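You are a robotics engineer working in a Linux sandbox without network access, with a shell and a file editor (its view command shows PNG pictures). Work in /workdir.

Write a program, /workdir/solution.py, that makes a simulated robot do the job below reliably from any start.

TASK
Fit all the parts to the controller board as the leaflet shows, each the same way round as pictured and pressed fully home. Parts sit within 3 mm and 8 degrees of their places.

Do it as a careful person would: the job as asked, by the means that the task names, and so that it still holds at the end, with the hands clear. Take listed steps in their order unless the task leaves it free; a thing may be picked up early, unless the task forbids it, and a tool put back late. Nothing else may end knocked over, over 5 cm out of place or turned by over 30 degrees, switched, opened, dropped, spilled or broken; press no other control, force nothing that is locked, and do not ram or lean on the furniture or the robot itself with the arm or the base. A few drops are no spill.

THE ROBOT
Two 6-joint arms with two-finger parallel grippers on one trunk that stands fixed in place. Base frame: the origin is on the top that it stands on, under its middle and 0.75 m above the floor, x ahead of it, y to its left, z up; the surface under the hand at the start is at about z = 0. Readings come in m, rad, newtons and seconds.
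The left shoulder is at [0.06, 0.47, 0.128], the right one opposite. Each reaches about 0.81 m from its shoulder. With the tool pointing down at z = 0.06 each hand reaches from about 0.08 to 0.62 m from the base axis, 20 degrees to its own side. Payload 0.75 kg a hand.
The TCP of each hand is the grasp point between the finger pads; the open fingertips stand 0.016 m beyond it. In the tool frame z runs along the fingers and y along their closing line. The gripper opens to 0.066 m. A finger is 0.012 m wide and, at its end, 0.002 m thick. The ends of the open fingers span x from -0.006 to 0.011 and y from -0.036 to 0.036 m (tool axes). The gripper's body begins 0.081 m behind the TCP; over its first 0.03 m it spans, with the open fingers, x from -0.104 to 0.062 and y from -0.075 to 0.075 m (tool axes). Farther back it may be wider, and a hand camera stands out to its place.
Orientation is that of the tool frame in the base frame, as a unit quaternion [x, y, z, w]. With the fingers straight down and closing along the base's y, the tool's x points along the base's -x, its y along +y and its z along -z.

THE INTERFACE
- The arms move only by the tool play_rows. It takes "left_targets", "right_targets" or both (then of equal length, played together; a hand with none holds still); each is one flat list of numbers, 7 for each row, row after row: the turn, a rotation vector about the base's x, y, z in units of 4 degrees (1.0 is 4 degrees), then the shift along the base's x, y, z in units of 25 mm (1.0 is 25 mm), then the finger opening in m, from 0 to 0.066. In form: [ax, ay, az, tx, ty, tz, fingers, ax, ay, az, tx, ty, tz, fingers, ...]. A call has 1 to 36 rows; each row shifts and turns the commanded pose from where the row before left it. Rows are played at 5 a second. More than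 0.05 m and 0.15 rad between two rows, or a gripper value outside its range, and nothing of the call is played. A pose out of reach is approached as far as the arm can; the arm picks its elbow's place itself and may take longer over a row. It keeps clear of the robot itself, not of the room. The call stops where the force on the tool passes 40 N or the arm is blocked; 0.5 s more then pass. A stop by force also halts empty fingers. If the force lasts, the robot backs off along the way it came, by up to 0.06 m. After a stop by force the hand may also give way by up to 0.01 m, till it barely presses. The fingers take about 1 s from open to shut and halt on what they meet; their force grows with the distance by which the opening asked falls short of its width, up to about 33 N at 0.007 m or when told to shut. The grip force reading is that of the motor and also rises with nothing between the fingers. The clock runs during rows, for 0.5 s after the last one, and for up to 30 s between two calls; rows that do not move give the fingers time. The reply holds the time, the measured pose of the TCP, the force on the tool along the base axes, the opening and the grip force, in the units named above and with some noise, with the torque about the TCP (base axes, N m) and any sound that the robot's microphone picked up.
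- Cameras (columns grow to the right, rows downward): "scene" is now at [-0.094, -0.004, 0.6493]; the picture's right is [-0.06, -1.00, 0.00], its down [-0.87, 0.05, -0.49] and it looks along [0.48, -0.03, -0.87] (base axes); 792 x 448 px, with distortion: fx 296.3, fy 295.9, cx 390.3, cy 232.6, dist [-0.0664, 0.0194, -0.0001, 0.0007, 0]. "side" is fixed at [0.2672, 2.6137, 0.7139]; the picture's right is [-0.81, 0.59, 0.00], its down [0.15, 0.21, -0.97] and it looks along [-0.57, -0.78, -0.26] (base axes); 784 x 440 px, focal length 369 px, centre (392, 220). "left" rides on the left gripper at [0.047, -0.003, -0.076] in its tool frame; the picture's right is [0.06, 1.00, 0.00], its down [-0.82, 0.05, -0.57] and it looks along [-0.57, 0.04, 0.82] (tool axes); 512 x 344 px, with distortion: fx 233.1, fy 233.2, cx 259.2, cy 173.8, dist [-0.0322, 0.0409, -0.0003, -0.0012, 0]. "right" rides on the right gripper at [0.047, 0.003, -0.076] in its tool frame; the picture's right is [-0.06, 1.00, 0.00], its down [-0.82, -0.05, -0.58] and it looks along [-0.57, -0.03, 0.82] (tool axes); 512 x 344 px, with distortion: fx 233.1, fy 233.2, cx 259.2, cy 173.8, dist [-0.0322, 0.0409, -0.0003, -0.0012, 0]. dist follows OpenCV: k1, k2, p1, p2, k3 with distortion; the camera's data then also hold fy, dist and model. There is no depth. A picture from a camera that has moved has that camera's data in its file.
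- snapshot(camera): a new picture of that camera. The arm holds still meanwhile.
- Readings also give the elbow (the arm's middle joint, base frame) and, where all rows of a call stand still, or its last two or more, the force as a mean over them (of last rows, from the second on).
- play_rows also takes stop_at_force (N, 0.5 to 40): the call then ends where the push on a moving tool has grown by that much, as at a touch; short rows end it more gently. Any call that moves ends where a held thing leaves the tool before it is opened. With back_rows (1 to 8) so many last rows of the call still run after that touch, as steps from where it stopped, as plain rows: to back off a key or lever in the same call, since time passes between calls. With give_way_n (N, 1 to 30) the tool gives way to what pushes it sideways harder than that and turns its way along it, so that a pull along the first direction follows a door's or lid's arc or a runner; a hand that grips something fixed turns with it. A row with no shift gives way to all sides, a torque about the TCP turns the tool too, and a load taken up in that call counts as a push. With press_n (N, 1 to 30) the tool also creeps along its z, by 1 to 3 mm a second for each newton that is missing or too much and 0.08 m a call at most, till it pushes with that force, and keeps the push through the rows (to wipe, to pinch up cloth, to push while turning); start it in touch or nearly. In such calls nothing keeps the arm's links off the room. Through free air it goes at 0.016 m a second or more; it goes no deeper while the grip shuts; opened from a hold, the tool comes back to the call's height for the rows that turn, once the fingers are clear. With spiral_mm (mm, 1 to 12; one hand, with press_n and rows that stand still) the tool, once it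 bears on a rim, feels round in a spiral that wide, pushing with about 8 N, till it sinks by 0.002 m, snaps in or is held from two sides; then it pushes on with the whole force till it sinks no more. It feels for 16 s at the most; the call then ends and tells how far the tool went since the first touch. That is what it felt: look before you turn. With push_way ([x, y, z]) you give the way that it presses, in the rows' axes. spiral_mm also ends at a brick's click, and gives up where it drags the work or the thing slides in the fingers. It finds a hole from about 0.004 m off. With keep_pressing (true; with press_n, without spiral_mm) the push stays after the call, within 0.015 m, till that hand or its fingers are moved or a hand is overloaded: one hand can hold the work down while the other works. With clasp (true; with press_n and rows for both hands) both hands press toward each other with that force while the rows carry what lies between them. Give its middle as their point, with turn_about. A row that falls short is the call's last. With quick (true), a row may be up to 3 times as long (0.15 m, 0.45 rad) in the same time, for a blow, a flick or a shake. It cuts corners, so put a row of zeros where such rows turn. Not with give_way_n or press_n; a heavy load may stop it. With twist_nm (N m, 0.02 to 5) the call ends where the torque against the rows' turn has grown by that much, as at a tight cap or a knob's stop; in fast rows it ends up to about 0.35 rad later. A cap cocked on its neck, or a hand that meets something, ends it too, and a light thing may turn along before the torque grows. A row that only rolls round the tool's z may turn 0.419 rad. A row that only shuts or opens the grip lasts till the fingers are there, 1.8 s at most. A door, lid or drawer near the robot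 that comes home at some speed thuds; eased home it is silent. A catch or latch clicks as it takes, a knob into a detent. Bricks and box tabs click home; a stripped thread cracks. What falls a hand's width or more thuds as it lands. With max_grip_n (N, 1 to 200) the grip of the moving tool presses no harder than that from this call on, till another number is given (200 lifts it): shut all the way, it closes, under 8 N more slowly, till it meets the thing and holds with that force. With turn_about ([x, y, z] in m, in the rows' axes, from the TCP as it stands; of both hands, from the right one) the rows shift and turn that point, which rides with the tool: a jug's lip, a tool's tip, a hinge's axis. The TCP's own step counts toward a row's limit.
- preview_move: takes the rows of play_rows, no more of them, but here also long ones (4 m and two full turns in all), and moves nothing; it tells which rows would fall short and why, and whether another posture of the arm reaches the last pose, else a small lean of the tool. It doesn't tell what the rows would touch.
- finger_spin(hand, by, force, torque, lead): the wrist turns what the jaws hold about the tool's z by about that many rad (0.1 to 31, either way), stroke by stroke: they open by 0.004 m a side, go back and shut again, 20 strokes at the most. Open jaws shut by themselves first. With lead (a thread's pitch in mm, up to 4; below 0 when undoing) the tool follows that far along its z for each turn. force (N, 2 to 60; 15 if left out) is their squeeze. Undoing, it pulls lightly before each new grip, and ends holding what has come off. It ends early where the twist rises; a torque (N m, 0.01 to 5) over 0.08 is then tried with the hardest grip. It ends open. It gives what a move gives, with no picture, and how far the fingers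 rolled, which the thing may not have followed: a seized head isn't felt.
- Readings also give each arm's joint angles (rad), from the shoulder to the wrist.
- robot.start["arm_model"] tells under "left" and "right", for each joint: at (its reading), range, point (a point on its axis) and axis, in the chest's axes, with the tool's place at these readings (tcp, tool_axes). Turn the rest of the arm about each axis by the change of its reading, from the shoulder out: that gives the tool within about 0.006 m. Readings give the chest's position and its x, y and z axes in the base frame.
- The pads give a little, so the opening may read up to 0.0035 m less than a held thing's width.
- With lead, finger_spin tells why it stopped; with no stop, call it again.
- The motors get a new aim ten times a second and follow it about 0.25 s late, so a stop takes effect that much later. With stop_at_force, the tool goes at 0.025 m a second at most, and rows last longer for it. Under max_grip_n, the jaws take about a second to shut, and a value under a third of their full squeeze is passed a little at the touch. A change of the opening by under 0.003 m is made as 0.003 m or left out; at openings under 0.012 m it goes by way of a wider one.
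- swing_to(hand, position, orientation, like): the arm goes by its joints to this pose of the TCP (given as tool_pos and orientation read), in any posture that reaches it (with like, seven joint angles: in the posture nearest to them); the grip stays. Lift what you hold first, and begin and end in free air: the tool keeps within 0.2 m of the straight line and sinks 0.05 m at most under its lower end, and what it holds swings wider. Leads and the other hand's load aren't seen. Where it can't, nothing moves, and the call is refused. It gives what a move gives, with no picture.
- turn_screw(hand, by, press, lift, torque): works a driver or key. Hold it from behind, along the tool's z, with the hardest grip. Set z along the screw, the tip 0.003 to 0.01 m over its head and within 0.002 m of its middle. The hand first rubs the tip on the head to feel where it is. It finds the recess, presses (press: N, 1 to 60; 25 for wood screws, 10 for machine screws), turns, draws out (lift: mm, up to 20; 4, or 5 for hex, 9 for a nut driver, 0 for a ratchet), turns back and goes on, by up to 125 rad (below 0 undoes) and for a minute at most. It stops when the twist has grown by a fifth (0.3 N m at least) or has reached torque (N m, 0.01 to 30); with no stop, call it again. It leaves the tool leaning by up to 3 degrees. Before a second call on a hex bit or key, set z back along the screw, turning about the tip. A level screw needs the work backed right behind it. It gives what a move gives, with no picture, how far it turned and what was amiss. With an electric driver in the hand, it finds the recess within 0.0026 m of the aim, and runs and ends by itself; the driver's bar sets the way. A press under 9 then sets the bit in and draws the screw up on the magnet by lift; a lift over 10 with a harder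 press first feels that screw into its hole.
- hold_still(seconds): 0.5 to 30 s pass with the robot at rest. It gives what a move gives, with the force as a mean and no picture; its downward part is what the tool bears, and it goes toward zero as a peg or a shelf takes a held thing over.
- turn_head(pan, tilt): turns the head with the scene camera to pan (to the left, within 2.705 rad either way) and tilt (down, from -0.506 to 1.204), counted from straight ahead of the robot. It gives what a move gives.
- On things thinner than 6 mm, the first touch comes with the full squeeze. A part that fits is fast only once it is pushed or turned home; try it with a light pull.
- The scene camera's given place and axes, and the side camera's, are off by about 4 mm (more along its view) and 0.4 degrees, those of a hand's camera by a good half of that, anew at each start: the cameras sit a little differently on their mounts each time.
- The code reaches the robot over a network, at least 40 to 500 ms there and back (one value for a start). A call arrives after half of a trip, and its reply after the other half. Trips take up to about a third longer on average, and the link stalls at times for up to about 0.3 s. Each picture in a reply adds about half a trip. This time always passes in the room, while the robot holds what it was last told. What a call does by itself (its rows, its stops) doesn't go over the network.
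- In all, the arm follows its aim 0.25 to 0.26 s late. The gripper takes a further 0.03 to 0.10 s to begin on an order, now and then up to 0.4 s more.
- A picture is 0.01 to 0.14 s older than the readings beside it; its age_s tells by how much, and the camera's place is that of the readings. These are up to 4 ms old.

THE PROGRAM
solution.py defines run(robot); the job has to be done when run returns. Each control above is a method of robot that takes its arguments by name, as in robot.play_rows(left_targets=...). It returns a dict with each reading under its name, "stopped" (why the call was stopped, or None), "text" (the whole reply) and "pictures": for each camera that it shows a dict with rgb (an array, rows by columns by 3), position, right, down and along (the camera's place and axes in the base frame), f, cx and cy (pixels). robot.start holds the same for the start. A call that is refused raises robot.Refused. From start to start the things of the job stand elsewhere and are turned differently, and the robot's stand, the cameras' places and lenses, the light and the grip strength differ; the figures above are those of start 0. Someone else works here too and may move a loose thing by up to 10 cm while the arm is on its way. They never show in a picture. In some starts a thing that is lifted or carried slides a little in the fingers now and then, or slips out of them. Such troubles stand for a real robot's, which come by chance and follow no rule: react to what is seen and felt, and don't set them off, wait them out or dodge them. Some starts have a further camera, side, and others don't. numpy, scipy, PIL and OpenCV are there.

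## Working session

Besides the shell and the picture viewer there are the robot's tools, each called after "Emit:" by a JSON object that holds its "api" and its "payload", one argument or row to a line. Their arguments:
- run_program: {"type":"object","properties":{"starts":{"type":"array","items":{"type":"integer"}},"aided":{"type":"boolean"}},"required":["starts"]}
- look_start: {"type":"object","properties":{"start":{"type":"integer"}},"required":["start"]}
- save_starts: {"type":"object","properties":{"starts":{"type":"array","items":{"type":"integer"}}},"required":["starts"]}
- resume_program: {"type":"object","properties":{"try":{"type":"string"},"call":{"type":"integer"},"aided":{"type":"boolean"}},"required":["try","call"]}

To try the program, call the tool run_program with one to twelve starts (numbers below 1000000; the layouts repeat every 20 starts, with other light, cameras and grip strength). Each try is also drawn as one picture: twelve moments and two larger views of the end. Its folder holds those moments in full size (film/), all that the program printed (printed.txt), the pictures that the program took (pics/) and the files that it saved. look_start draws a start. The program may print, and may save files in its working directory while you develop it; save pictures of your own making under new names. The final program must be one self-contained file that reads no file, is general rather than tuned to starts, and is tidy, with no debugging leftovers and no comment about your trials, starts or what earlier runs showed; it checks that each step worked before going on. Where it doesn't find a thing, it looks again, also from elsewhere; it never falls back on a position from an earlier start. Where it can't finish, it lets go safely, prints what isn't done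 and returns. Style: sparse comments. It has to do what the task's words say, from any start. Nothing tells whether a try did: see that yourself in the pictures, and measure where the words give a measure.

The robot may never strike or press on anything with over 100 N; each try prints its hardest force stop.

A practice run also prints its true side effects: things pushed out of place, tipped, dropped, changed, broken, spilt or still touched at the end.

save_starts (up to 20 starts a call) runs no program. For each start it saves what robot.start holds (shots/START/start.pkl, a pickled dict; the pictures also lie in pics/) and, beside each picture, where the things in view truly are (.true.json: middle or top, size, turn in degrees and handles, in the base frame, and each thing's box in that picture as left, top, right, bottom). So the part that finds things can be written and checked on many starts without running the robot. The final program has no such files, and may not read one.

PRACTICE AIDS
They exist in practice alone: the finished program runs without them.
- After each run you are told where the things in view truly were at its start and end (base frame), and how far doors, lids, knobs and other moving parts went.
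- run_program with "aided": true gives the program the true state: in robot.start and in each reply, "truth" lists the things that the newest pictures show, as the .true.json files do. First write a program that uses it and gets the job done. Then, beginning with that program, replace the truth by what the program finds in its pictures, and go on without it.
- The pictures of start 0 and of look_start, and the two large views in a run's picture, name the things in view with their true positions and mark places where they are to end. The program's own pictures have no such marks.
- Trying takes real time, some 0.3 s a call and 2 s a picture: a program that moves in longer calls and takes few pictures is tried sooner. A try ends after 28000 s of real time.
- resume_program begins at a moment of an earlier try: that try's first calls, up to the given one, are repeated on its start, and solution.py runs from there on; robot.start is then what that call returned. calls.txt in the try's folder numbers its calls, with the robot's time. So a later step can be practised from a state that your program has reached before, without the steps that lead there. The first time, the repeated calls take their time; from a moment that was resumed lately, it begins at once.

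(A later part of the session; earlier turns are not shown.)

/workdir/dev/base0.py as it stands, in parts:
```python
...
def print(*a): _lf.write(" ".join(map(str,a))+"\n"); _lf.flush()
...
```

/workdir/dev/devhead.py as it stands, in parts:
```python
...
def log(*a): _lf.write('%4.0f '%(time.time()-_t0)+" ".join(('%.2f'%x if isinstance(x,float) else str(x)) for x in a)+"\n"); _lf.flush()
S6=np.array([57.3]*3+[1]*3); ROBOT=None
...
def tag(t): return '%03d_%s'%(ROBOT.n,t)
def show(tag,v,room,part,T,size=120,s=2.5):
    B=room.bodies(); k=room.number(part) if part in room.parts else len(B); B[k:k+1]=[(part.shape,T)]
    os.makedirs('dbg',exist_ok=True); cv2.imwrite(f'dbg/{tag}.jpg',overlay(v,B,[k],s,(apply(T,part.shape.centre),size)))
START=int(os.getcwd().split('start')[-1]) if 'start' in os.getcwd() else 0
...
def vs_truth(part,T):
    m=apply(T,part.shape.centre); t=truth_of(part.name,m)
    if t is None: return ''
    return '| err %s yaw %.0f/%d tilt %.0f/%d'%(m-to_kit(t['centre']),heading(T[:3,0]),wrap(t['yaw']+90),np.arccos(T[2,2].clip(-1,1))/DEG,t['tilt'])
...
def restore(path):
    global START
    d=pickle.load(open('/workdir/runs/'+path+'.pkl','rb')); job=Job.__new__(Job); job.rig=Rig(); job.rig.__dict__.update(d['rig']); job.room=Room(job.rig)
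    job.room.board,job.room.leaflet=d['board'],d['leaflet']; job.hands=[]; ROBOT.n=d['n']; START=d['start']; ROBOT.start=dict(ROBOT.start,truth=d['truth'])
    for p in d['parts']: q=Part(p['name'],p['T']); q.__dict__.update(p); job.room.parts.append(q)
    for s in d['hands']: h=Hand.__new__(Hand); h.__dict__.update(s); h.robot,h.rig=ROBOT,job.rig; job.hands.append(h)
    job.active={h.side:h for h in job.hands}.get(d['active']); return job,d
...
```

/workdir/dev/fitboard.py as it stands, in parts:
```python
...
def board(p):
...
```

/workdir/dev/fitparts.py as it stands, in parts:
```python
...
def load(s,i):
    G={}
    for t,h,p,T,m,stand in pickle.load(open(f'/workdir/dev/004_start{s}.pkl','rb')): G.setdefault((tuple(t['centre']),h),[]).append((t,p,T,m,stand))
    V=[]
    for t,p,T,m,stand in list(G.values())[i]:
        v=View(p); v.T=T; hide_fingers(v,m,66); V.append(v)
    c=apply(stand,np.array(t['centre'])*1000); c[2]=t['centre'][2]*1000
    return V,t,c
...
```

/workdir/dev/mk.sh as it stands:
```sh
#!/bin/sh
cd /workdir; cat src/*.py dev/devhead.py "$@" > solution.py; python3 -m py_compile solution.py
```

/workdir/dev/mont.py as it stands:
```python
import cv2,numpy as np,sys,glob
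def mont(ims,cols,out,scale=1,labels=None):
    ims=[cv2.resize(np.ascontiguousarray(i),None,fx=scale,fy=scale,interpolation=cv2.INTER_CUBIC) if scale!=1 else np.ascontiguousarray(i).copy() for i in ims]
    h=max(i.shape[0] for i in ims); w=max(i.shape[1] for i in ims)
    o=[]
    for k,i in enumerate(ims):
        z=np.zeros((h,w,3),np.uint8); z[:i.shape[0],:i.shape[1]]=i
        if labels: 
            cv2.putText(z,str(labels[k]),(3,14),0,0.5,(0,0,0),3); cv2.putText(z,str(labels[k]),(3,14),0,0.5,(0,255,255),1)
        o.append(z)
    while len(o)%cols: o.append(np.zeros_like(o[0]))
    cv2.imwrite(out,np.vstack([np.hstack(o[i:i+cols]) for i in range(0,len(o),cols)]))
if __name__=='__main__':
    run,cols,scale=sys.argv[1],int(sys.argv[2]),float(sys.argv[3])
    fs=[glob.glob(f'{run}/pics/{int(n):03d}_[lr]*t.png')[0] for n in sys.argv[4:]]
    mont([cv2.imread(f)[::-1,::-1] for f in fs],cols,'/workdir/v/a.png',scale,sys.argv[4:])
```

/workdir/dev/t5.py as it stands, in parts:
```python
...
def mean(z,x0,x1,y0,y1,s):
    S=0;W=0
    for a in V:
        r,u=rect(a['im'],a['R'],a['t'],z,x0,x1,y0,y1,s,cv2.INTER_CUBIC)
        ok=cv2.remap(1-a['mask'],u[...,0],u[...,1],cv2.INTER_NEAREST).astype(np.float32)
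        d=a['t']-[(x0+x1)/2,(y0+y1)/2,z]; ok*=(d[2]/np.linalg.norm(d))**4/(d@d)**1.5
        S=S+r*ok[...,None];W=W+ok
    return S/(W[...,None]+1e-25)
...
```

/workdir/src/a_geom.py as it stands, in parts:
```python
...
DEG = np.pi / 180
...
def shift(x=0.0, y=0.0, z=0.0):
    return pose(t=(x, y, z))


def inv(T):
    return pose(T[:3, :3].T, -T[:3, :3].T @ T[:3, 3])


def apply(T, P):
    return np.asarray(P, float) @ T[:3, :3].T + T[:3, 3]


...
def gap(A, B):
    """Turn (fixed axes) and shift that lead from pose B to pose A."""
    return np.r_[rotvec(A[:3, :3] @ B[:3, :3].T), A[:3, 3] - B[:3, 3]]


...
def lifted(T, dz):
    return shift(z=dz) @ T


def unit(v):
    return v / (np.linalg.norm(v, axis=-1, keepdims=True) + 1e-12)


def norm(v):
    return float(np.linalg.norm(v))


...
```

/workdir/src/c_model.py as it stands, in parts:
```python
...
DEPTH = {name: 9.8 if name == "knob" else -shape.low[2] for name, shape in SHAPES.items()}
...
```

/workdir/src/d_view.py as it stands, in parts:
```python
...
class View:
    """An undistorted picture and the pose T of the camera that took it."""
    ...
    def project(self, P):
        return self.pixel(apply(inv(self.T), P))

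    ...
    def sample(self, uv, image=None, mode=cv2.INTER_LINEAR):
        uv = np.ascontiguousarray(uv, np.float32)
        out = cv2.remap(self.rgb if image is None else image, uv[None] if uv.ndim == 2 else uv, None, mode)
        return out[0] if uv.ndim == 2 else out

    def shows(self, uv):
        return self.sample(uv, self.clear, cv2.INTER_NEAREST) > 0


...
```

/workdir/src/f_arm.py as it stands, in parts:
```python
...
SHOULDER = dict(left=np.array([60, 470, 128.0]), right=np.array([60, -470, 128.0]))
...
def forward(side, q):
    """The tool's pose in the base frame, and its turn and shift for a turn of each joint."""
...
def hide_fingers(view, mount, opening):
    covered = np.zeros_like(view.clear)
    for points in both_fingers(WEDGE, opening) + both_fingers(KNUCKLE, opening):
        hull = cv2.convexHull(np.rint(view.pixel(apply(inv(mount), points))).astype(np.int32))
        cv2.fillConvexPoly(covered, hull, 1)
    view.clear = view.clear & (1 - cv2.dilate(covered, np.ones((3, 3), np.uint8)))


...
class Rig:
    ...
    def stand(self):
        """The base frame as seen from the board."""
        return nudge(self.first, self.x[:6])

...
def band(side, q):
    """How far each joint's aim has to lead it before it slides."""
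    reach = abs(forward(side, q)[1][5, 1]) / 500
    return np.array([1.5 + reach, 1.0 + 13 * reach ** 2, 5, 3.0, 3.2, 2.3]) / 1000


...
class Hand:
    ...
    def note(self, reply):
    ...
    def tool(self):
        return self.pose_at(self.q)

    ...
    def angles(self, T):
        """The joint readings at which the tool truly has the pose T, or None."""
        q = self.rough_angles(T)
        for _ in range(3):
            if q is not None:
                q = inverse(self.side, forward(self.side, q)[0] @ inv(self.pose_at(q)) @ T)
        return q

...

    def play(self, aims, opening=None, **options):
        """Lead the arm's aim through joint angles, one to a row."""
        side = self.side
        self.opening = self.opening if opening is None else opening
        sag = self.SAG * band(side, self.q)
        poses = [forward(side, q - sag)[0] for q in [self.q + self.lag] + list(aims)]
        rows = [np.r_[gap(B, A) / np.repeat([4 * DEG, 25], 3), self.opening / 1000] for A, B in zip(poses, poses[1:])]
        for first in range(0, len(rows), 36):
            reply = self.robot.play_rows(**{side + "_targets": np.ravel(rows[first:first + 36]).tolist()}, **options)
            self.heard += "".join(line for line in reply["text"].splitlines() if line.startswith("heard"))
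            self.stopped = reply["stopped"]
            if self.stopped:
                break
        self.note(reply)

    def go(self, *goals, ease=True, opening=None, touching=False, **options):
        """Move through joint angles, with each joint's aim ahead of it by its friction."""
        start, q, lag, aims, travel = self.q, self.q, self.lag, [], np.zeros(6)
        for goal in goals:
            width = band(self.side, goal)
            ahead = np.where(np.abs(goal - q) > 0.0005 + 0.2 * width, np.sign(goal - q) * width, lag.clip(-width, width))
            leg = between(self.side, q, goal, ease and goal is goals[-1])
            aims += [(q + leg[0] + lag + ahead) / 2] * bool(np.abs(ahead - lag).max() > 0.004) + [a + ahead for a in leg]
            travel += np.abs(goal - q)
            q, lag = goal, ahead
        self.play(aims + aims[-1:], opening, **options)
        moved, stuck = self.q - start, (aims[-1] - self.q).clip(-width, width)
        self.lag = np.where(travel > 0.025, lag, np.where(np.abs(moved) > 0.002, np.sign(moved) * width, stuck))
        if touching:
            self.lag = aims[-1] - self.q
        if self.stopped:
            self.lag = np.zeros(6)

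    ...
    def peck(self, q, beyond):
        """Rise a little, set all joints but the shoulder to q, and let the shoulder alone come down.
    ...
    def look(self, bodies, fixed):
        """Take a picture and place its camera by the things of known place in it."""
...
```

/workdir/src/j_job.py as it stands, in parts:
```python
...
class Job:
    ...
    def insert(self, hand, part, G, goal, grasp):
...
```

```bash
cd /workdir && python3 - <<'E'
import re
s=open('src/f_arm.py').read()
old=s[s.index("    def play(self, aims"):s.index("    def go(self")]
new='''    def send(self, steps, **options):
        """Play turns and shifts in the base frame. The robot rounds each shift to 0.1 mm."""
        steps = np.array(steps, float)
        steps[:, 3:] = np.diff(np.cumsum(steps[:, 3:], 0).round(1), axis=0, prepend=0)
        rows = np.c_[steps / np.repeat([4 * DEG, 25], 3), np.full(len(steps), self.opening / 1000)]
        for first in range(0, len(rows), 36):
            reply = self.robot.play_rows(**{self.side + "_targets": rows[first:first + 36].ravel().tolist()}, **options)
            self.heard += "".join(line for line in reply["text"].splitlines() if line.startswith("heard"))
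            self.stopped = reply["stopped"]
            if self.stopped:
                break
        self.note(reply)

    def play(self, aims, opening=None, **options):
        """Lead the arm's aim through joint angles, one to a row."""
        self.opening = self.opening if opening is None else opening
        sag = self.SAG * band(self.side, self.q)
        poses = [forward(self.side, q - sag)[0] for q in [self.q + self.lag] + list(aims)]
        self.send([gap(B, A) for A, B in zip(poses, poses[1:])], **options)

    def slide(self, shifts):
        """Shift the aim without any turn, which the arm follows with the least scatter."""
        shifts = np.array(shifts, float) @ self.rig.stand[:3, :3]
        aim = self.q + self.lag
        aim += np.linalg.solve(forward(self.side, aim)[1], np.r_[0, 0, 0, shifts.sum(0)])
        self.send(np.c_[0 * shifts, shifts])
        self.lag = np.zeros(6) if self.stopped else aim - self.q

'''
s=s.replace(old,new); open('src/f_arm.py','w').write(s)
E
cat > dev/exp_e.py <<'E'
def main(robot):
    np.set_printoptions(precision=2,suppress=True,linewidth=200)
    job,d=restore({18:'023_start18/ck_83',0:'023_start0/ck_68',5:'023_start5/ck_21'}[START]); room=job.room
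    hand={h.side:h for h in job.hands}[d['side']]; part=room.parts[d['part']]; G,place=d['G'],d['place']; depth=DEPTH[part.name]; tip=shift(z=part.shape.low[2])
    mouth=lambda: lifted(room.board@place,depth)
    off=lambda: gap(hand.tool@G@tip,mouth()@tip)*S6
    side=np.array([0,2.2]); u=unit(mouth()[:2,3]-apply(job.rig.stand,SHOULDER[hand.side])[:2]); M=np.array([u,[-u[1],u[0]]])
    log('q',hand.q,'u',u,off())
    def report(name,A):
        A=np.array(A); A[:,3:5]=(A[:,3:5]-side)@M.T; log(name,'\n r',A[:,3],'\n t',A[:,4],'\n z',A[:,5],'\n mean',A[2:].mean(0),'sd',A[2:].std(0))
    A=[];H=[]; bias=np.zeros(2)
    for i in range(10):
        T=shift(*side)@mouth()@inv(G)
        hand.go(hand.angles(lifted(T,10)),hand.angles(lifted(T,4)),ease=False); h=off(); H.append(h)
        c=side-h[3:5]+bias; drop=h[5]+4
        n=8; hand.slide([[*c,0],[0,0,-(drop-5)]]+[[0,0,-5/n]]*n+[[0,0,0]]); a=off(); A.append(a); bias-=(1 if i==0 else .4)*(a[3:5]-side)
        log('  ',h,a,'F',hand.force[2],'lag',hand.lag*1000)
    report('hover',H); report('H',A); log('bias',bias)
    A=[]; bias=np.zeros(6)
    for i in range(10):
        q=hand.angles(shift(*side)@mouth()@inv(G)); hand.peck(q+bias,5); e=hand.q-q; A.append(off()); bias-=(1 if i==0 else .4)*e*[1,0,1,1,1,1]
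    report('S',A)
    v=job.look(hand,(part,G)); show(tag('end'),v,room,part,hand.tool@G); log(vs_truth(part,hand.tool@G))
E
dev/mk.sh dev/exp_e.py
```

```text
(no output)
```

Emit:
{"api": "resume_program", "payload": {
  "try": "023_start18",
  "call": 83,
  "aided": true
}}

```text
start 18: the program ran to its end; ended at 264 s after 31 calls; force stops 0; side effects: cb fuse ten0 is still touched; picture: runs/027_start18/film.png
truly, at the start (base frame, m): processor module middle [0.379, 0.294, 0.014], turned 174.0 degrees; driver module middle [0.333, 0.2, 0.022], turned -90.0 degrees; driver module middle [0.406, 0.38, 0.012], turned -148.0 degrees; driver module middle [0.321, 0.234, 0.014], turned -10.0 degrees; plug-in relay middle [0.353, -0.097, 0.014], turned 140.0 degrees; plug-in relay middle [0.412, -0.179, 0.014], turned -43.0 degrees; blade fuse middle [0.348, 0.161, 0.008], turned 138.0 degrees; blade fuse middle [0.417, 0.177, 0.008], turned 41.0 degrees; terminal plug middle [0.415, 0.018, 0.013], turned 93.0 degrees; terminal plug middle [0.397, -0.256, 0.013], turned -163.0 degrees; terminal plug middle [0.308, -0.247, 0.013], turned -77.0 degrees; power plug middle [0.295, -0.294, 0.006], turned 2.0 degrees; speed knob middle [0.227, -0.138, 0.014], turned -154.0 degrees; controller board middle [0.325, 0.03, 0.023], turned -90.0 degrees; controller kit board middle [0.325, 0.03, 0.008], turned -90.0 degrees; controller leaflet middle [0.581, 0.087, 0.133], turned -86.0 degrees
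truly, at the end (base frame, m): processor module middle [0.324, 0.085, 0.033], turned -90.0 degrees; driver module middle [0.367, 0.092, 0.036], turned -90.0 degrees; plug-in relay middle [0.353, -0.097, 0.014], turned 140.0 degrees; plug-in relay middle [0.412, -0.18, 0.014], turned -43.0 degrees; blade fuse middle [0.325, 0.034, 0.04], turned 90.0 degrees; blade fuse middle [0.417, 0.177, 0.008], turned 42.0 degrees; terminal plug middle [0.397, -0.256, 0.013], turned -163.0 degrees; power plug middle [0.295, -0.294, 0.006], turned 2.0 degrees; speed knob middle [0.227, -0.138, 0.014], turned -154.0 degrees; controller board middle [0.325, 0.03, 0.023], turned -90.0 degrees; controller kit board middle [0.325, 0.03, 0.008], turned -90.0 degrees; orange t-shirt middle [0.365, -0.514, 0.039], its own corners (two of the hem, then the upper outer ends) [[0.37, -0.433, 0.006], [0.388, -0.509, 0.005], [0.267, -0.53, 0.005], [0.438, -0.453, 0.007]], the middle of its top edge [0.312, -0.606, 0.006], 17% lying open; shirt tub middle [0.355, -0.505, 0.04], turned 180.0 degrees; controller leaflet middle [0.581, 0.087, 0.133], turned -86.0 degrees
```

Emit:
{"api": "resume_program", "payload": {
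  "try": "023_start5",
  "call": 21,
  "aided": true
}}

```text
start 5: the program ran to its end; ended at 131 s after 31 calls; force stops 0; side effects: cb processor0 is still touched; picture: runs/028_start5/film.png
truly, at the start (base frame, m): processor module middle [0.309, -0.203, 0.014], turned -10.0 degrees; driver module middle [0.419, -0.112, 0.014], turned -68.0 degrees; driver module middle [0.334, 0.059, 0.014], turned -135.0 degrees; driver module middle [0.351, 0.24, 0.012], turned 42.0 degrees; plug-in relay middle [0.303, -0.322, 0.014], turned 30.0 degrees; plug-in relay middle [0.32, -0.262, 0.014], turned 45.0 degrees; blade fuse middle [0.379, 0.249, 0.002], turned -168.0 degrees; blade fuse middle [0.298, 0.259, 0.002], turned 103.0 degrees; terminal plug middle [0.396, -0.375, 0.007], turned 142.0 degrees; terminal plug middle [0.348, -0.332, 0.013], turned 167.0 degrees; terminal plug middle [0.418, -0.235, 0.013], turned -101.0 degrees; power plug middle [0.342, -0.397, 0.006], turned 161.0 degrees; controller board middle [0.325, -0.07, 0.023], turned -90.0 degrees; controller kit board middle [0.325, -0.07, 0.008], turned -90.0 degrees; controller leaflet middle [0.617, -0.066, 0.133], turned -89.0 degrees; test lead middle [0.372, 0.438, 0.009]
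truly, at the end (base frame, m): processor module middle [0.326, -0.017, 0.039], turned -91.0 degrees; driver module middle [0.419, -0.111, 0.014], turned -68.0 degrees; driver module middle [0.334, 0.06, 0.014], turned -135.0 degrees; driver module middle [0.351, 0.24, 0.012], turned 42.0 degrees; blade fuse middle [0.379, 0.249, 0.002], turned -168.0 degrees; blade fuse middle [0.298, 0.259, 0.002], turned 103.0 degrees; controller board middle [0.325, -0.069, 0.023], turned -90.0 degrees; controller kit board middle [0.325, -0.069, 0.008], turned -90.0 degrees; test lead middle [0.204, 0.437, 0.009]; test lead middle [0.288, 0.437, 0.009]; test lead middle [0.372, 0.438, 0.009]; turntable kit board middle [0.365, -0.07, -0.207], turned -90.0 degrees; controller leaflet middle [0.617, -0.066, 0.133], turned -89.0 degrees; test lead middle [0.456, 0.438, 0.009]; lead board middle [0.456, 0.468, 0.003], turned 0.0 degrees; pancake stepper middle [0.29, 0.236, -0.191], turned -90.0 degrees
```

```bash
cd /workdir && for d in $(ls -d runs/* | tail -2); do echo $d; cat $d/log.txt; done
```

```text
runs/027_start18
 151 q [-1.31  0.51  1.65  0.98  1.05 -1.91] u [0.85 0.53] [-0.1   0.1  -0.09 -0.12 -0.13  6.6 ]
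 156    [ 0.15 -0.32  0.13 -0.41  2.41  6.21] [ 0.65 -0.3  -0.07  0.15  3.    0.1 ] F 8.30 lag [ 3.5  19.57  4.14 -5.24 -8.05 -3.69]
 161    [-0.23  0.22  0.09 -1.82  1.16  0.41] [-0.06  0.44 -0.32 -0.88  0.74 -0.58] F 6.30 lag [  4.2   22.47 -10.41   1.19  -5.24 -10.8 ]
 168    [-0.02  0.63  0.   -2.55  1.92  1.51] [ 0.53  0.45  0.11 -0.51  3.49  0.33] F 7.00 lag [  2.    20.58  -3.4  -11.89  -1.83   2.01]
 174    [ 0.18 -0.11 -0.54  1.17  2.87  5.37] [ 0.61 -0.16 -0.57  0.02  3.16 -0.08] F 8.40 lag [-0.18 19.6   4.18 -4.12 -7.21 -3.19]
 180    [ 0.16  0.04 -0.12 -1.49  2.01  2.49] [ 0.33  0.36 -0.22  0.14  1.29 -1.44] F 6.90 lag [  0.99  16.1   -2.31   3.46 -10.38 -11.4 ]
 186    [-0.22  0.23  0.22 -1.37  1.88  2.58] [ 0.12  0.19  0.02 -0.8   1.58 -0.38] F 7.10 lag [  3.25  23.21 -12.89  -4.     2.    -1.59]
 191    [-0.28  0.65 -0.32 -3.83  1.34 -0.05] [-0.08  0.76 -0.34 -0.45  1.86 -0.95] F 6.20 lag [ 2.72 20.16  1.92 -4.28 -7.63 -6.09]
 197    [ 0.27 -0.   -0.04  0.8   2.91  5.12] [ 0.45  0.05 -0.28  1.18  2.37 -0.34] F 6.90 lag [  2.29  19.23  -3.68   1.43   0.14 -10.3 ]
 203    [-0.27  0.16 -0.11 -2.03  0.96  0.73] [ 0.05  0.55 -0.5  -0.47  2.01 -1.04] F 7.80 lag [  3.38  19.56   1.32  -1.96  -0.48 -10.7 ]
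 208    [-0.12  0.2  -0.28  0.77  2.47  2.93] [ 0.23 -0.09 -0.58  2.03  1.8   0.12] F 6.20 lag [ 3.53 19.98 -5.04 -9.06  2.56 -2.33]
 208 hover 
 r [-0.23 -2.09 -2.31  1.35 -1.37 -1.34 -3.71  1.05 -2.38  0.8 ] 
 t [ 0.39  0.08  1.1  -0.05  0.62  0.45  1.29  0.18  0.02 -0.17] 
 z [ 6.21  0.41  1.51  5.37  2.49  2.58 -0.05  5.12  0.73  2.93] 
 mean [-0.04  0.22 -0.15 -0.99  0.43  2.58] sd [0.2  0.26 0.21 1.74 0.51 1.8 ]
 208 H 
 r [ 0.55 -1.52  0.25  0.52 -0.36 -1.   -0.57  1.09 -0.5   1.51] 
 t [ 0.6  -0.77  1.37  0.81 -0.85 -0.1  -0.05 -0.48  0.09 -1.42] 
 z [ 0.1  -0.58  0.33 -0.08 -1.44 -0.38 -0.95 -0.34 -1.04  0.12] 
 mean [ 0.28  0.26 -0.29  0.12 -0.08 -0.47] sd [0.23 0.3  0.24 0.82 0.83 0.57]
 208 bias [-0.25 -0.21]
 251 S 
 r [-0.93  0.04 -1.08  0.04 -0.53  0.42 -0.17 -0.6   1.19  0.8 ] 
 t [-1.64  0.58  1.21 -0.19  0.21 -0.17  0.38  0.7  -0.4  -0.58] 
 z [ 0.04 -1.08 -0.2  -1.15 -0.78 -0.94 -0.41 -0.78 -0.18 -0.45] 
 mean [-0.06  0.01  0.02  0.01  0.15 -0.61] sd [0.15 0.32 0.16 0.72 0.56 0.33]
 253 | err [-0.44  0.88  0.26] yaw -180/-180 tilt 0/7
 253 END calls 114 t 263.60
runs/028_start5
  31 q [ 1.07  0.68  1.1  -0.05  1.37 -2.1 ] u [-0.87  0.5 ] [-0.15 -0.37  0.15 -1.61 -0.05 10.33]
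  36    [-0.26  0.01 -0.14 -0.62  2.31  2.62] [ 0.04  0.5  -0.14 -0.55  2.45  1.39] F 12.50 lag [-2.75 27.49  1.6   2.96 -1.89 -1.53]
  40    [ 0.04 -0.32 -0.01  1.47  1.95  2.87] [ 0.22 -0.01 -0.28  0.24  3.05  0.84] F 11.90 lag [ 3.62 22.68  8.43 -3.27 -7.67 -4.53]
  44    [-0.04  0.19  0.08 -0.68  1.86  5.19] [-0.1   0.32  0.11 -0.37  0.61 -0.07] F 9.00 lag [  0.73 -11.74  11.79   0.65 -12.14  -1.6 ]
  49    [-0.13 -0.54 -0.3   2.06  3.37  0.86] [ 0.16 -0.28 -0.47  1.14  5.64 -1.96] F 18.90 lag [ 2.58 18.47  6.43 -0.76 -1.05  4.31]
  54    [-0.24 -0.32  0.1   2.61  5.71 -2.34] [-0.16 -0.2  -0.28  2.34  5.79 -2.48] F 16.30 lag [ 7.48  6.5   8.1   3.29 -4.65  1.34]
  58    [-0.37 -0.21  0.33 -5.1  -6.19  0.81] [-0.08  0.26  0.51 -5.49 -5.93  0.68] F 19.40 lag [-10.82  12.71   8.2    3.1   -4.48  -7.16]
  63    [-0.19 -1.   -0.27  2.35  2.95  0.26] [-0.02 -0.68 -0.4   1.71  3.41 -0.2 ] F 20.40 lag [-0.99 24.74  1.11 -3.33 -2.07 -2.51]
  68    [-0.15 -0.15 -0.19  1.22  2.98 -0.  ] [ 0.09  0.22 -0.56  0.78  3.52  0.17] F 18.60 lag [ 4.61 -7.3   4.55  3.2  -3.15 -6.27]
  73    [-0.15 -0.38 -0.19  1.52  3.07 -0.02] [-0.02 -0.35 -0.45  0.57  3.55 -0.96] F 24.30 lag [  5.    16.9   12.74   4.83 -10.63  -4.37]
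  77    [-0.1  -0.32  0.25  0.71  3.31 -0.98] [-0.01 -0.18 -0.28  0.35  3.54 -0.91] F 22.60 lag [ 6.6   7.36 13.09  3.   -9.63 -7.11]
  77 hover 
 r [ 0.59 -1.4   0.42 -1.19 -0.5   0.21 -1.66 -0.66 -0.88 -0.06] 
 t [ 0.22 -0.52  0.64 -2.05 -4.34  9.81 -1.82 -1.29 -1.52 -1.31] 
 z [ 2.62  2.87  5.19  0.86 -2.34  0.81  0.26 -0.   -0.02 -0.98] 
 mean [-0.17 -0.34 -0.02 -0.54 -0.24  0.47] sd [0.09 0.32 0.23 0.66 4.01 2.03]
  77 H 
 r [ 0.6   0.22 -0.47  0.74 -0.22  0.67 -0.87 -0.01  0.18  0.37] 
 t [ 0.05 -0.85  1.56 -3.55 -4.28  9.79 -1.9  -1.53 -1.46 -1.34] 
 z [ 1.39  0.84 -0.07 -1.96 -2.48  0.68 -0.2   0.17 -0.96 -0.91] 
 mean [-0.02 -0.11 -0.23  0.05 -0.34 -0.72] sd [0.1  0.33 0.34 0.52 4.16 1.01]
  77 bias [ 0.04 -1.61]
 115 S 
 r [ 0.76  0.1   0.36  0.54  0.78  0.7   1.32  1.18  1.2  -1.42] 
 t [-0.85 -1.23 -1.09 -0.99 -0.82 -0.82 -0.64 -0.56 -0.4  -1.35] 
 z [-1.43 -1.66 -1.66 -1.68 -1.7  -1.79 -2.21 -2.35 -2.52 -1.73] 
 mean [-0.03 -0.07  0.12  0.58 -0.83 -1.96] sd [0.17 0.24 0.3  0.82 0.29 0.33]
 117 | err [ 0.49  0.62 -2.49] yaw -1/-1 tilt 1/13
 117 END calls 52 t 130.80
```

```bash
cd /workdir && ls runs/027_start18/dbg runs/027_start18/pics runs/023_start18/dbg | head -60; python3 - <<'E'
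import cv2,glob,sys
sys.path.insert(0,'dev'); from mont import mont
a=sorted(glob.glob('runs/027_start18/pics/*left.png'))[-1:]+sorted(glob.glob('runs/023_start18/pics/*left.png'))[-2:]+sorted(glob.glob('runs/023_start10/pics/*left.png'))[-1:]
print(a)
ims=[(255*(cv2.imread(f)[::-1,::-1][90:240,160:340]/255)**.7).astype('uint8') for f in a]
mont(ims,2,'v/a.png',3.5)
E
```

```text
runs/023_start18/dbg:
013_pick.jpg
021_hand.jpg
024_touch.jpg
032_rel.jpg
035_pick.jpg
045_hand.jpg
048_touch.jpg
056_rel.jpg
058_pick.jpg
066_hand.jpg
073_put.jpg
075_pick.jpg
083_hand.jpg
086_touch.jpg

runs/027_start18/dbg:
114_end.jpg

runs/027_start18/pics:
106_left.json
106_left.png
143_left.json
143_left.png
['runs/027_start18/pics/143_left.png', 'runs/023_start18/pics/105_left.png', 'runs/023_start18/pics/109_left.png', 'runs/023_start10/pics/087_left.png']
```

View /workdir/v/a.png

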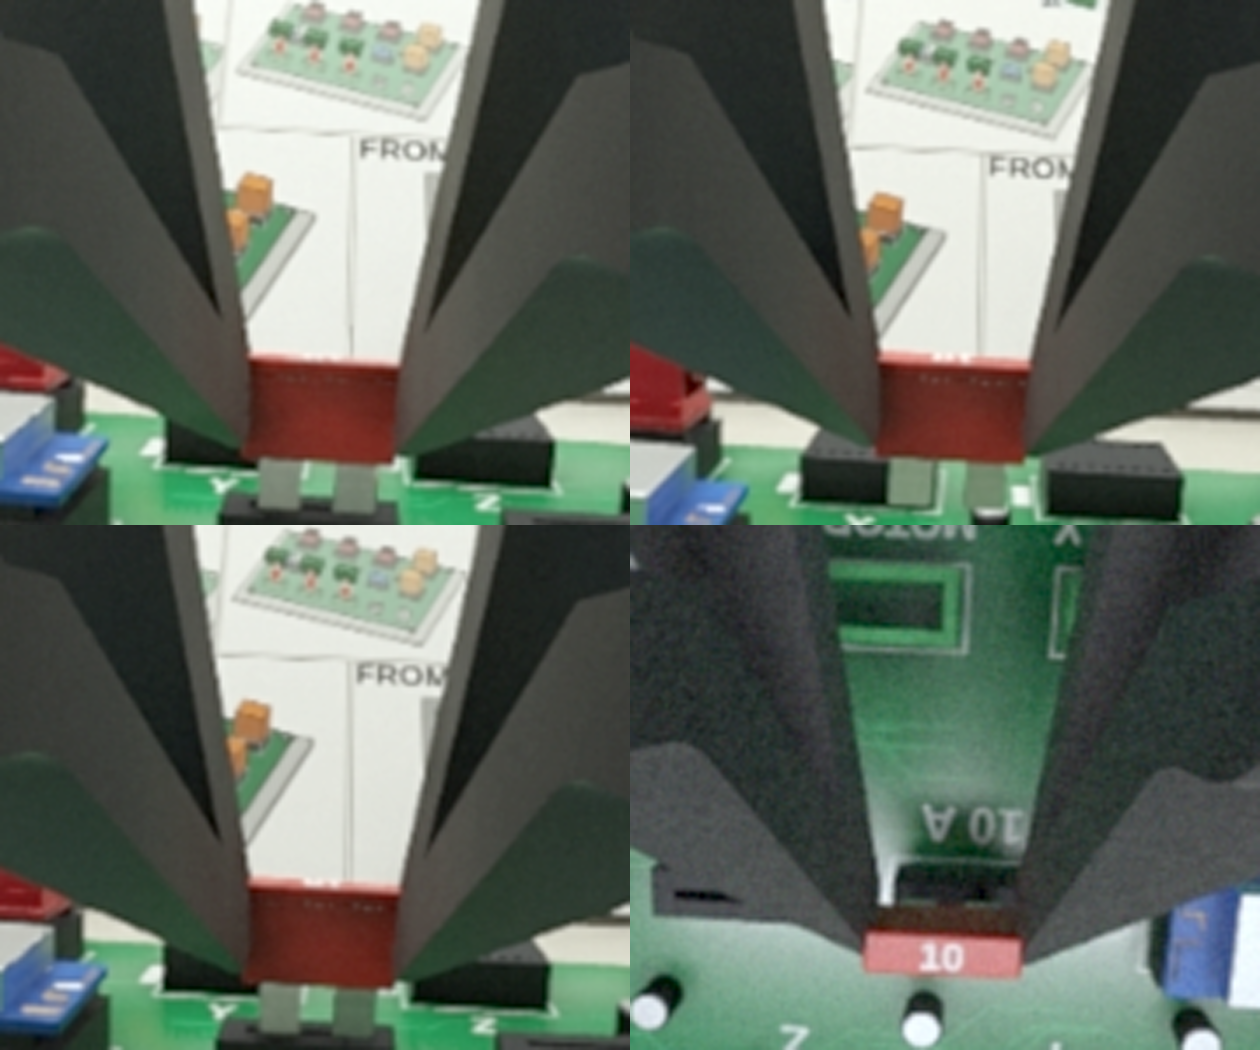

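```bash
cd /workdir && for s in 18 10; do awk '/red fuse/{f=1} f' runs/023_start$s/log.txt | grep -E "gripped|in hand|touch|air|rim|peck|seen" | tail -21 | cut -c1-210; echo; done
```

```text
 157    in hand 0.36 [-0.  -0.   0.1 -0.7  0.1 -0.4] slid 0.55 [-1.3 -0.3  2.2 -0.4  0.2 -1.7] | err [-1.4 -0.8 -0.1] yaw -33/-30 tilt 91/90
 171    seen 0.66 kit 0.65 moved [-0.3  0.1  0.1] | err [-0.6 -0.9  0.3] yaw -27/-28 tilt 90/90
 176    gripped 17.70 of 19 miss [ 0.5  0.1 -0.  -1.4  1.2  0.6]
 190    in hand 0.43 [-0.   0.  -0.   0.8  0.1  0.4] slid 0.47 [-0.1 -2.3 -0.1 -0.1  0.1  2.4] | err [-0.3  0.   0.5] yaw 180/-180 tilt 0/0
 196    air   [ 2.4 -0. ] -> [ 0.3 -0.8  0.1  2.  -0.6  4.7] e [ -1.8 -14.3  10.4   6.5  -2.8 -13.8] F 5
 200    rim   [ 2.4 -0. ] -> [-0.   0.4 -0.   1.2  0.8  0. ] e [ 1.8  0.3 -0.8 -1.8  3.6  7.8] F 7
 202    touch 0.40 was [-0.   0.4 -0.   1.2  0.7 -0.1] now [ 5.2  0.6 -0.1  1.2 -0.2 -0. ] | err [ 0.1 -1.9  0.8] yaw 180/-180 tilt 5/3 board [-0.1 -0.2  0. ]
 207    peck  [0. 0.] -> [-0.2  0.1 -0.1  0.6 -0.3 -0.8] e [-0.   2.3 -2.6 -3.4 -0.7  4.4] F 5
 211    peck  [0. 0.] -> [ 0.1  0.  -0.2  1.  -0.3 -0.4] e [-1.9  2.4 -1.2  3.3 -0.8 -0.8] F 6
 216    peck  [0. 0.] -> [-0.1 -0.1 -0.   1.4  0.2 -0. ] e [ 0.5  2.9 -6.1 -3.6  0.1  3.3] F 6
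 222    peck  [0.6 0.3] -> [ 0.2 -0.1 -0.   1.2  0.3 -0.4] e [-1.3  1.7  0.1  4.3 -0.9 -4.9] F 7
 227    peck  [-0.6 -0.3] -> [-0.1  0.  -0.2 -0.2  0.3 -0.4] e [ 1.6  1.3 -1.7 -1.1 -2.6  4.6] F 6
 233    peck  [ 0.3 -0.7] -> [-0.1  0.2  0.2 -0.6 -0.1 -0.9] e [ 1.6  2.3 -1.2 -1.8  2.6  0.2] F 7
 237    peck  [-0.3  0.7] -> [-0.1 -0.   0.2 -0.4  0.3  0. ] e [-0.2  0.4 -2.  -4.2  2.8  0.6] F 5
 243    peck  [ 1.1 -0.2] -> [ 0.1  0.  -0.2  2.8 -0.6  0. ] e [-2.4  3.6 -5.7  0.6  1.7  2. ] F 7
 250    peck  [-1.1  0.2] -> [ 0.2  0.1 -0.  -1.6  1.  -0.1] e [ 0.8  0.3  1.3  4.2  0.1 -1.9] F 8
 257    peck  [0.5 1. ] -> [-0.1  0.3 -0.2 -0.5  0.9 -1.1] e [ 1.1 -0.2  3.4 -1.  -2.1  5.3] F 8
 264    peck  [-0.5 -1. ] -> [ 0.2  0.4 -0.2 -0.9 -0.8  0. ] e [-0.6  1.2 -0.8  2.5  3.5  4.2] F 6
 271    peck  [0. 0.] -> [-0.2 -0.   0.2 -1.   0.8 -0.6] e [ 3.5 -0.6  1.5 -3.6 -2.2  1.3] F 7
 276    peck  [1.6 0. ] -> [-0.3  0.2  0.   0.5  0.5 -1.1] e [ 3.2  0.6  0.7 -5.4 -1.3  5.9] F 8
 283    peck  [-1.6  0. ] -> [-0.   0.   0.1 -2.3  0.9 -0. ] e [ 2.3 -0.3  0.2 -0.8 -0.3  1.8] F 8

 129    seen 0.62 kit 0.40 moved [-0.5  0.1  0.4] | err [-0.5  0.1  0.4] yaw -167/-167 tilt 90/90
 135    gripped 17.50 of 19 miss [-0.7 -0.2  0.2 -1.1  0.9  1.1]
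 146    in hand 0.50 [ 0.   0.1 -0.  -0.2  0.  -0.1] slid 0.47 [ 0.1  1.2 -0.1  0.8 -0.1 -1.7] | err [-0.7  1.1 -0.4] yaw 179/-180 tilt 1/0
 150    air   [ 2.4 -0. ] -> [ 0.3 -0.4  0.3  1.1  0.5  3.6] e [  0.1 -10.2   9.6   5.    0.2 -10.8] F 2
 154    rim   [ 2.4 -0. ] -> [ 0.1 -0.   0.1  2.7 -0.5 -0.6] e [-1.6  2.2 -0.9  2.6  1.1 -4. ] F 4
 155    touch 0.55 was [ 0.   0.   0.   2.4 -0.4 -0.5] now [-0.4 -0.   0.1  2.3 -0.7  0. ] | err [-0.9  0.5  0.9] yaw -180/-179 tilt 0/0 board [-0.  -0.2  0.1]
 163    peck  [0. 0.] -> [-0.1  0.  -0.1  1.1  0.1  0.3] e [ 0.4  2.2 -6.  -2.5  0.1  5.7] F 5
 168    peck  [0. 0.] -> [-0.  -0.  -0.   1.6 -0.3 -0.1] e [ -1.1   6.1 -11.4  -1.8   3.7   3.7] F 5
 173    peck  [0. 0.] -> [-0.1 -0.1  0.1 -0.3  0.2  0.6] e [ 1.  -3.   2.4 -1.9 -1.3 -1. ] F 5
 176    peck  [0.6 0.3] -> [ 0.1  0.2 -0.   0.   0.5  0.2] e [-0.2 -0.6  1.9  2.6  1.2  0.2] F 5
 179    peck  [-0.6 -0.3] -> [ 0.3  0.1 -0.  -1.  -0.1  0.2] e [-0.9 -0.3  2.8  5.8  0.6 -2.6] F 5
 183    peck  [ 0.3 -0.7] -> [-0.1  0.1 -0.2  0.5 -0.9  0.1] e [-0.1 -0.5 -0.1 -1.2 -0.5  3.8] F 5
 187    peck  [-0.3  0.7] -> [ 0.1  0.   0.1 -1.4  1.9 -0.1] e [ 1.9 -1.5  4.4  3.  -1.  -3.6] F 4
 192    peck  [ 1.1 -0.2] -> [-0.2 -0.1 -0.   1.5 -2.  -0.4] e [-2.2 -0.4 -0.  -4.2  0.5 -0.2] F 5
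 197    peck  [-1.1  0.2] -> [-0.   0.1 -0.  -1.2  0.8 -0.1] e [ 1.   1.5 -2.6 -0.7  1.4  3.6] F 5
 201    peck  [0.5 1. ] -> [-0.   0.1  0.2  0.1  1.2  0.1] e [ 0.2  1.1 -2.7 -1.   4.   0.8] F 5
 205    peck  [-0.5 -1. ] -> [ 0.1 -0.1 -0.  -1.5 -1.  -0.1] e [-0.3 -4.5 10.7  4.7 -4.4 -7. ] F 4
 210    peck  [0. 0.] -> [-0.1 -0.  -0.   0.2 -0.7 -0.2] e [-0.9  0.3 -0.9 -2.2  0.6  0.6] F 5
 215    peck  [1.6 0. ] -> [-0.1  0.  -0.1  1.3 -1.7 -0. ] e [-2.3 -3.5  5.5 -2.  -0.5 -0.8] F 4
 219    peck  [-1.6  0. ] -> [-0.1  0.1  0.1 -2.7  0.2 -0.2] e [ 1.2 -2.4  4.4 -1.6 -0.7  0.2] F 4
```

```bash
cd /workdir && export OMP_NUM_THREADS=1 && cat dev/t19.py | head -40; cat > dev/t22.py <<'E'
exec(open('/workdir/dev/lib.py').read())
D=pickle.load(open('dev/004_start5.pkl','rb')); print(type(D),len(D)); 
x=D[0] if isinstance(D,(list,tuple)) else D
print(type(x), len(x) if hasattr(x,'__len__') else vars(x).keys())
E
python3 dev/t22.py; sed -n 1,25p dev/fitparts.py
```

```text
from lib import *
import builtins
log=print
class FakeHand(Hand):
    def __init__(s,rig,side): s.rig,s.side=rig,side; s.drift=np.zeros(6); s.seen_at=np.zeros(6)
NAME={'processor module':'processor','driver module':'driver','plug-in relay':'relay','blade fuse':'red fuse','terminal plug':'terminal','power plug':'power','speed knob':'knob'}
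def truth_room(s):
    seen={}
    for f in glob.glob(f'/workdir/shots/{s}/pics/*.true.json'):
        t=json.load(open(f)); t=t if isinstance(t,list) else t['things']
        for x in t: seen[(x['name'],tuple(x['centre']))]=x
    kit=[x for x in seen.values() if x['name']=='controller kit board'][0]; k=np.array(kit['centre'])*1000
    rig=Rig(); rig.x[3]=k[1]; rig.x[4]=5.9; room=Room(rig)
    for x in seen.values():
        c=np.array([-(x['centre'][1]*1000-k[1]),x['centre'][0]*1000-k[0]+.9,x['centre'][2]*1000])
        if x['name'] in NAME:
            n=NAME[x['name']]; R=rot(EZ,x['yaw']+90)@(rot(EY,x['tilt']) if n=='power' else rot(EX,x['tilt']))
            room.parts.append(Part(n,shift(*c)@R@shift(*-SHAPES[n].centre)))
        if 'leaflet' in x['name']: room.leaflet=shift(c[0],c[1])@rot(EZ,x['yaw']+90)@shift(0,-96)@SHEET_LEAN
    return rig,room
if __name__=='__main__':
  for s in map(int,sys.argv[1:]):
    rig,room=truth_room(s); H=[FakeHand(rig,x) for x in('left','right')]; out=[]
    for place in PLACES:
        c=[p for p in room.parts if p.name.split()[-1]==place[0].split()[-1] and not p.place]
        if not c: continue
        p=c[0]; txt='%s(%d,%d,f%d)'%(place[0],*p.middle[:2],face_down(p.T)); t0=time.time()
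        for i in range(5):
            pl=Plan(room,H,p,place)
            if pl.cost==np.inf: txt+=' NONE'; break
            T=pl.grasp.at(p.T,room); txt+=' [%.1f %s%s%+d lean%d'%(pl.cost,pl.hand.side[0],'xy'[pl.grasp.axis],pl.grasp.slant,-np.arcsin(T[2,0])/DEG)
            p.T=pl.goal; txt+=']' if pl.final else ' >%d,f%d]'%(p.middle[0],face_down(p.T))
            if pl.final: break
        p.place=place; p.T=seat(place); print(s,txt,'%.1fs'%(time.time()-t0))
<class 'list'> 120
<class 'tuple'> 6
exec(open('/workdir/dev/lib.py').read())
def span(c,x0,x1,sy,z0,z1,y=0): return box(c,(x0+x1)/2,y,x1-x0,sy,z0,z1)
def O(p): return type('o',(),p)
def headers(g,n):
    return [box('black',0,s*g.py,g.hl,g.hw,0,g.hz) for s in(-1,1)]+[box('gold',(i-(n-1)/2)*2.54,s*g.py,.7,.7,-g.pl,0) for s in(-1,1) for i in range(n)]
def processor(p):
    g=O(p); return [box('navy',g.bx,0,g.bl,g.bw,g.hz,g.bz),span('metal',g.s0,g.s1,g.sw,g.bz,g.sz),span('metal',g.u0,g.u1,g.uw,g.bz,g.uz),span('silk',g.k0,g.k1,g.kw,g.bz,g.kz)]+headers(g,15)
def driver(p):
    g=O(p); return [box('red',0,0,g.bl,g.bw,g.hz,g.bz),span('red',g.s0,g.s1,g.sw,g.bz,g.sz),span('metal',g.u0,g.u1,g.uw,g.bz,g.uz)]+headers(g,8)
def relay(p):
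    g=O(p); return [box('orange',0,0,g.bl,g.bw,0,g.bz)]+[box('metal',a*g.px,b*g.py,g.pw,g.pt,-g.pl,0) for a in(-1,1) for b in(-1,1)]
def fuse(c):
    def f(p):
        g=O(p); return [box(c,0,0,g.bl,g.bw,0,g.bz),box(c,0,0,g.cl,g.cw,g.bz,g.cz)]+[box('metal',a*g.px,0,g.pw,g.pt,-g.pl,0) for a in(-1,1)]
    return f
def plug(c,n,inner):
    def f(p):
        g=O(p); X=(np.arange(n)-(n-1)/2)*g.pitch
        return [box(c,0,g.by,g.bl,g.bw,0,g.bz),box(c,0,0,g.pw,g.pt,-g.pl,0)]+[mark('hole',x,g.hy,g.hl,g.hw,g.bz) for x in X]+[box('metal',x,g.by-g.bw/2-g.st/2,g.sd,g.st,g.sz-g.sd/2,g.sz+g.sd/2) for x in X]
    return f
MODELS={'processor':(processor,dict(py=7.62,hl=38.1,hw=2.5,hz=2.5,pl=6,bx=0,bl=44,bw=18,bz=4.1,s0=-3,s1=16,sw=14,sz=10,u0=-21,u1=-15,uw=7.5,uz=7,k0=-11,k1=-7,kw=5,kz=6),'hl hw hz pl bx bl bw bz s0 s1 sw sz u0 u1 uw uz k0 k1 kw kz py'),
 'driver':(driver,dict(py=6.35,hl=20.3,hw=2.5,hz=2.5,pl=6,bl=20.3,bw=15.2,bz=4.1,s0=-5,s1=8.5,sw=13,sz=17,u0=-9.5,u1=-6,uw=7,uz=8),'py hl hw hz pl bl bw bz s0 s1 sw sz u0 u1 uw uz'),
 'relay':(relay,dict(bl=20,bw=16,bz=22,px=3.6,py=4,pw=4.8,pt=.8,pl=9.5),'bl bw bz px py pw pl'),
 'red':(fuse('red'),dict(bl=18.5,bw=4.4,bz=10.5,cl=19,cw=5,cz=12.5,px=4.6,pw=5.2,pt=.7,pl=6.5),'bl bw bz cl cw cz px pw pl'),
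 'blue':(fuse('blue'),dict(bl=18.5,bw=4.4,bz=10.5,cl=19,cw=5,cz=12.5,px=4.6,pw=5.2,pt=.7,pl=6.5),'bl bw bz cl cw cz px pw pl'),
```

```bash
cd /workdir && export OMP_NUM_THREADS=1 && cat > dev/t22.py <<'E'
exec(open('/workdir/dev/lib.py').read())
best=[]
for s in (0,1,2,3,4,8,9,10):
    D,rig=pickle.load(open(f'runs/010_start{s}/survey.pkl','rb'))
    for k,(side,pic,T,mount,width,q,ok,truth) in enumerate(D):
        if not ok: continue
        v=View(pic); v.T=T; hide_fingers(v,mount,width)
        for p in [(171,9.2,15.8),(171,-45.1,15.8),(233.4,9.2,15.8)]:
            p=np.array(p); d=norm(T[:3,3]-p)
            if v.shows(v.project(p[None]+np.array([[-15,0,0],[15,0,0],[0,12,0],[0,-12,0]]))).all(): best.append((d,s,k,p,v))
best.sort(key=lambda b:b[0]); ims=[]
for d,s,k,p,v in best[:12]:
    X,Y=np.meshgrid(np.arange(-20,20,.125),np.arange(15,-15,-.125)); im=v.sample(v.project(np.stack([X,Y,0*X],-1)+p),mode=cv2.INTER_CUBIC)
    im=(255*(im.clip(0,255)/140).clip(0,1)**.7).astype(np.uint8)[...,::-1].copy()
    for a in(-10.25,10.25): cv2.line(im,(int(160+8*a),0),(int(160+8*a),30),(0,255,255))
    for a in(-3.4,3.4): cv2.line(im,(0,int(120+8*a)),(30,int(120+8*a)),(0,255,255))
    ims.append(im); print(int(d),s,k,(v.T[:3,3]-p).round())
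mont(ims,4,'v/a.png')
E
python3 dev/t22.py
```

```text
194 4 9 [-97. -58. 158.]
195 1 9 [-95. -62. 159.]
195 0 9 [-98. -57. 159.]
197 9 8 [-102.  -63.  156.]
197 2 9 [-102.  -58.  159.]
198 3 8 [-102.  -59.  160.]
198 4 4 [-30. -25. 195.]
199 1 4 [-27. -25. 196.]
199 8 9 [-98. -62. 162.]
200 10 9 [-101.  -61.  162.]
201 0 4 [-25. -23. 198.]
202 8 4 [-28. -23. 199.]
```

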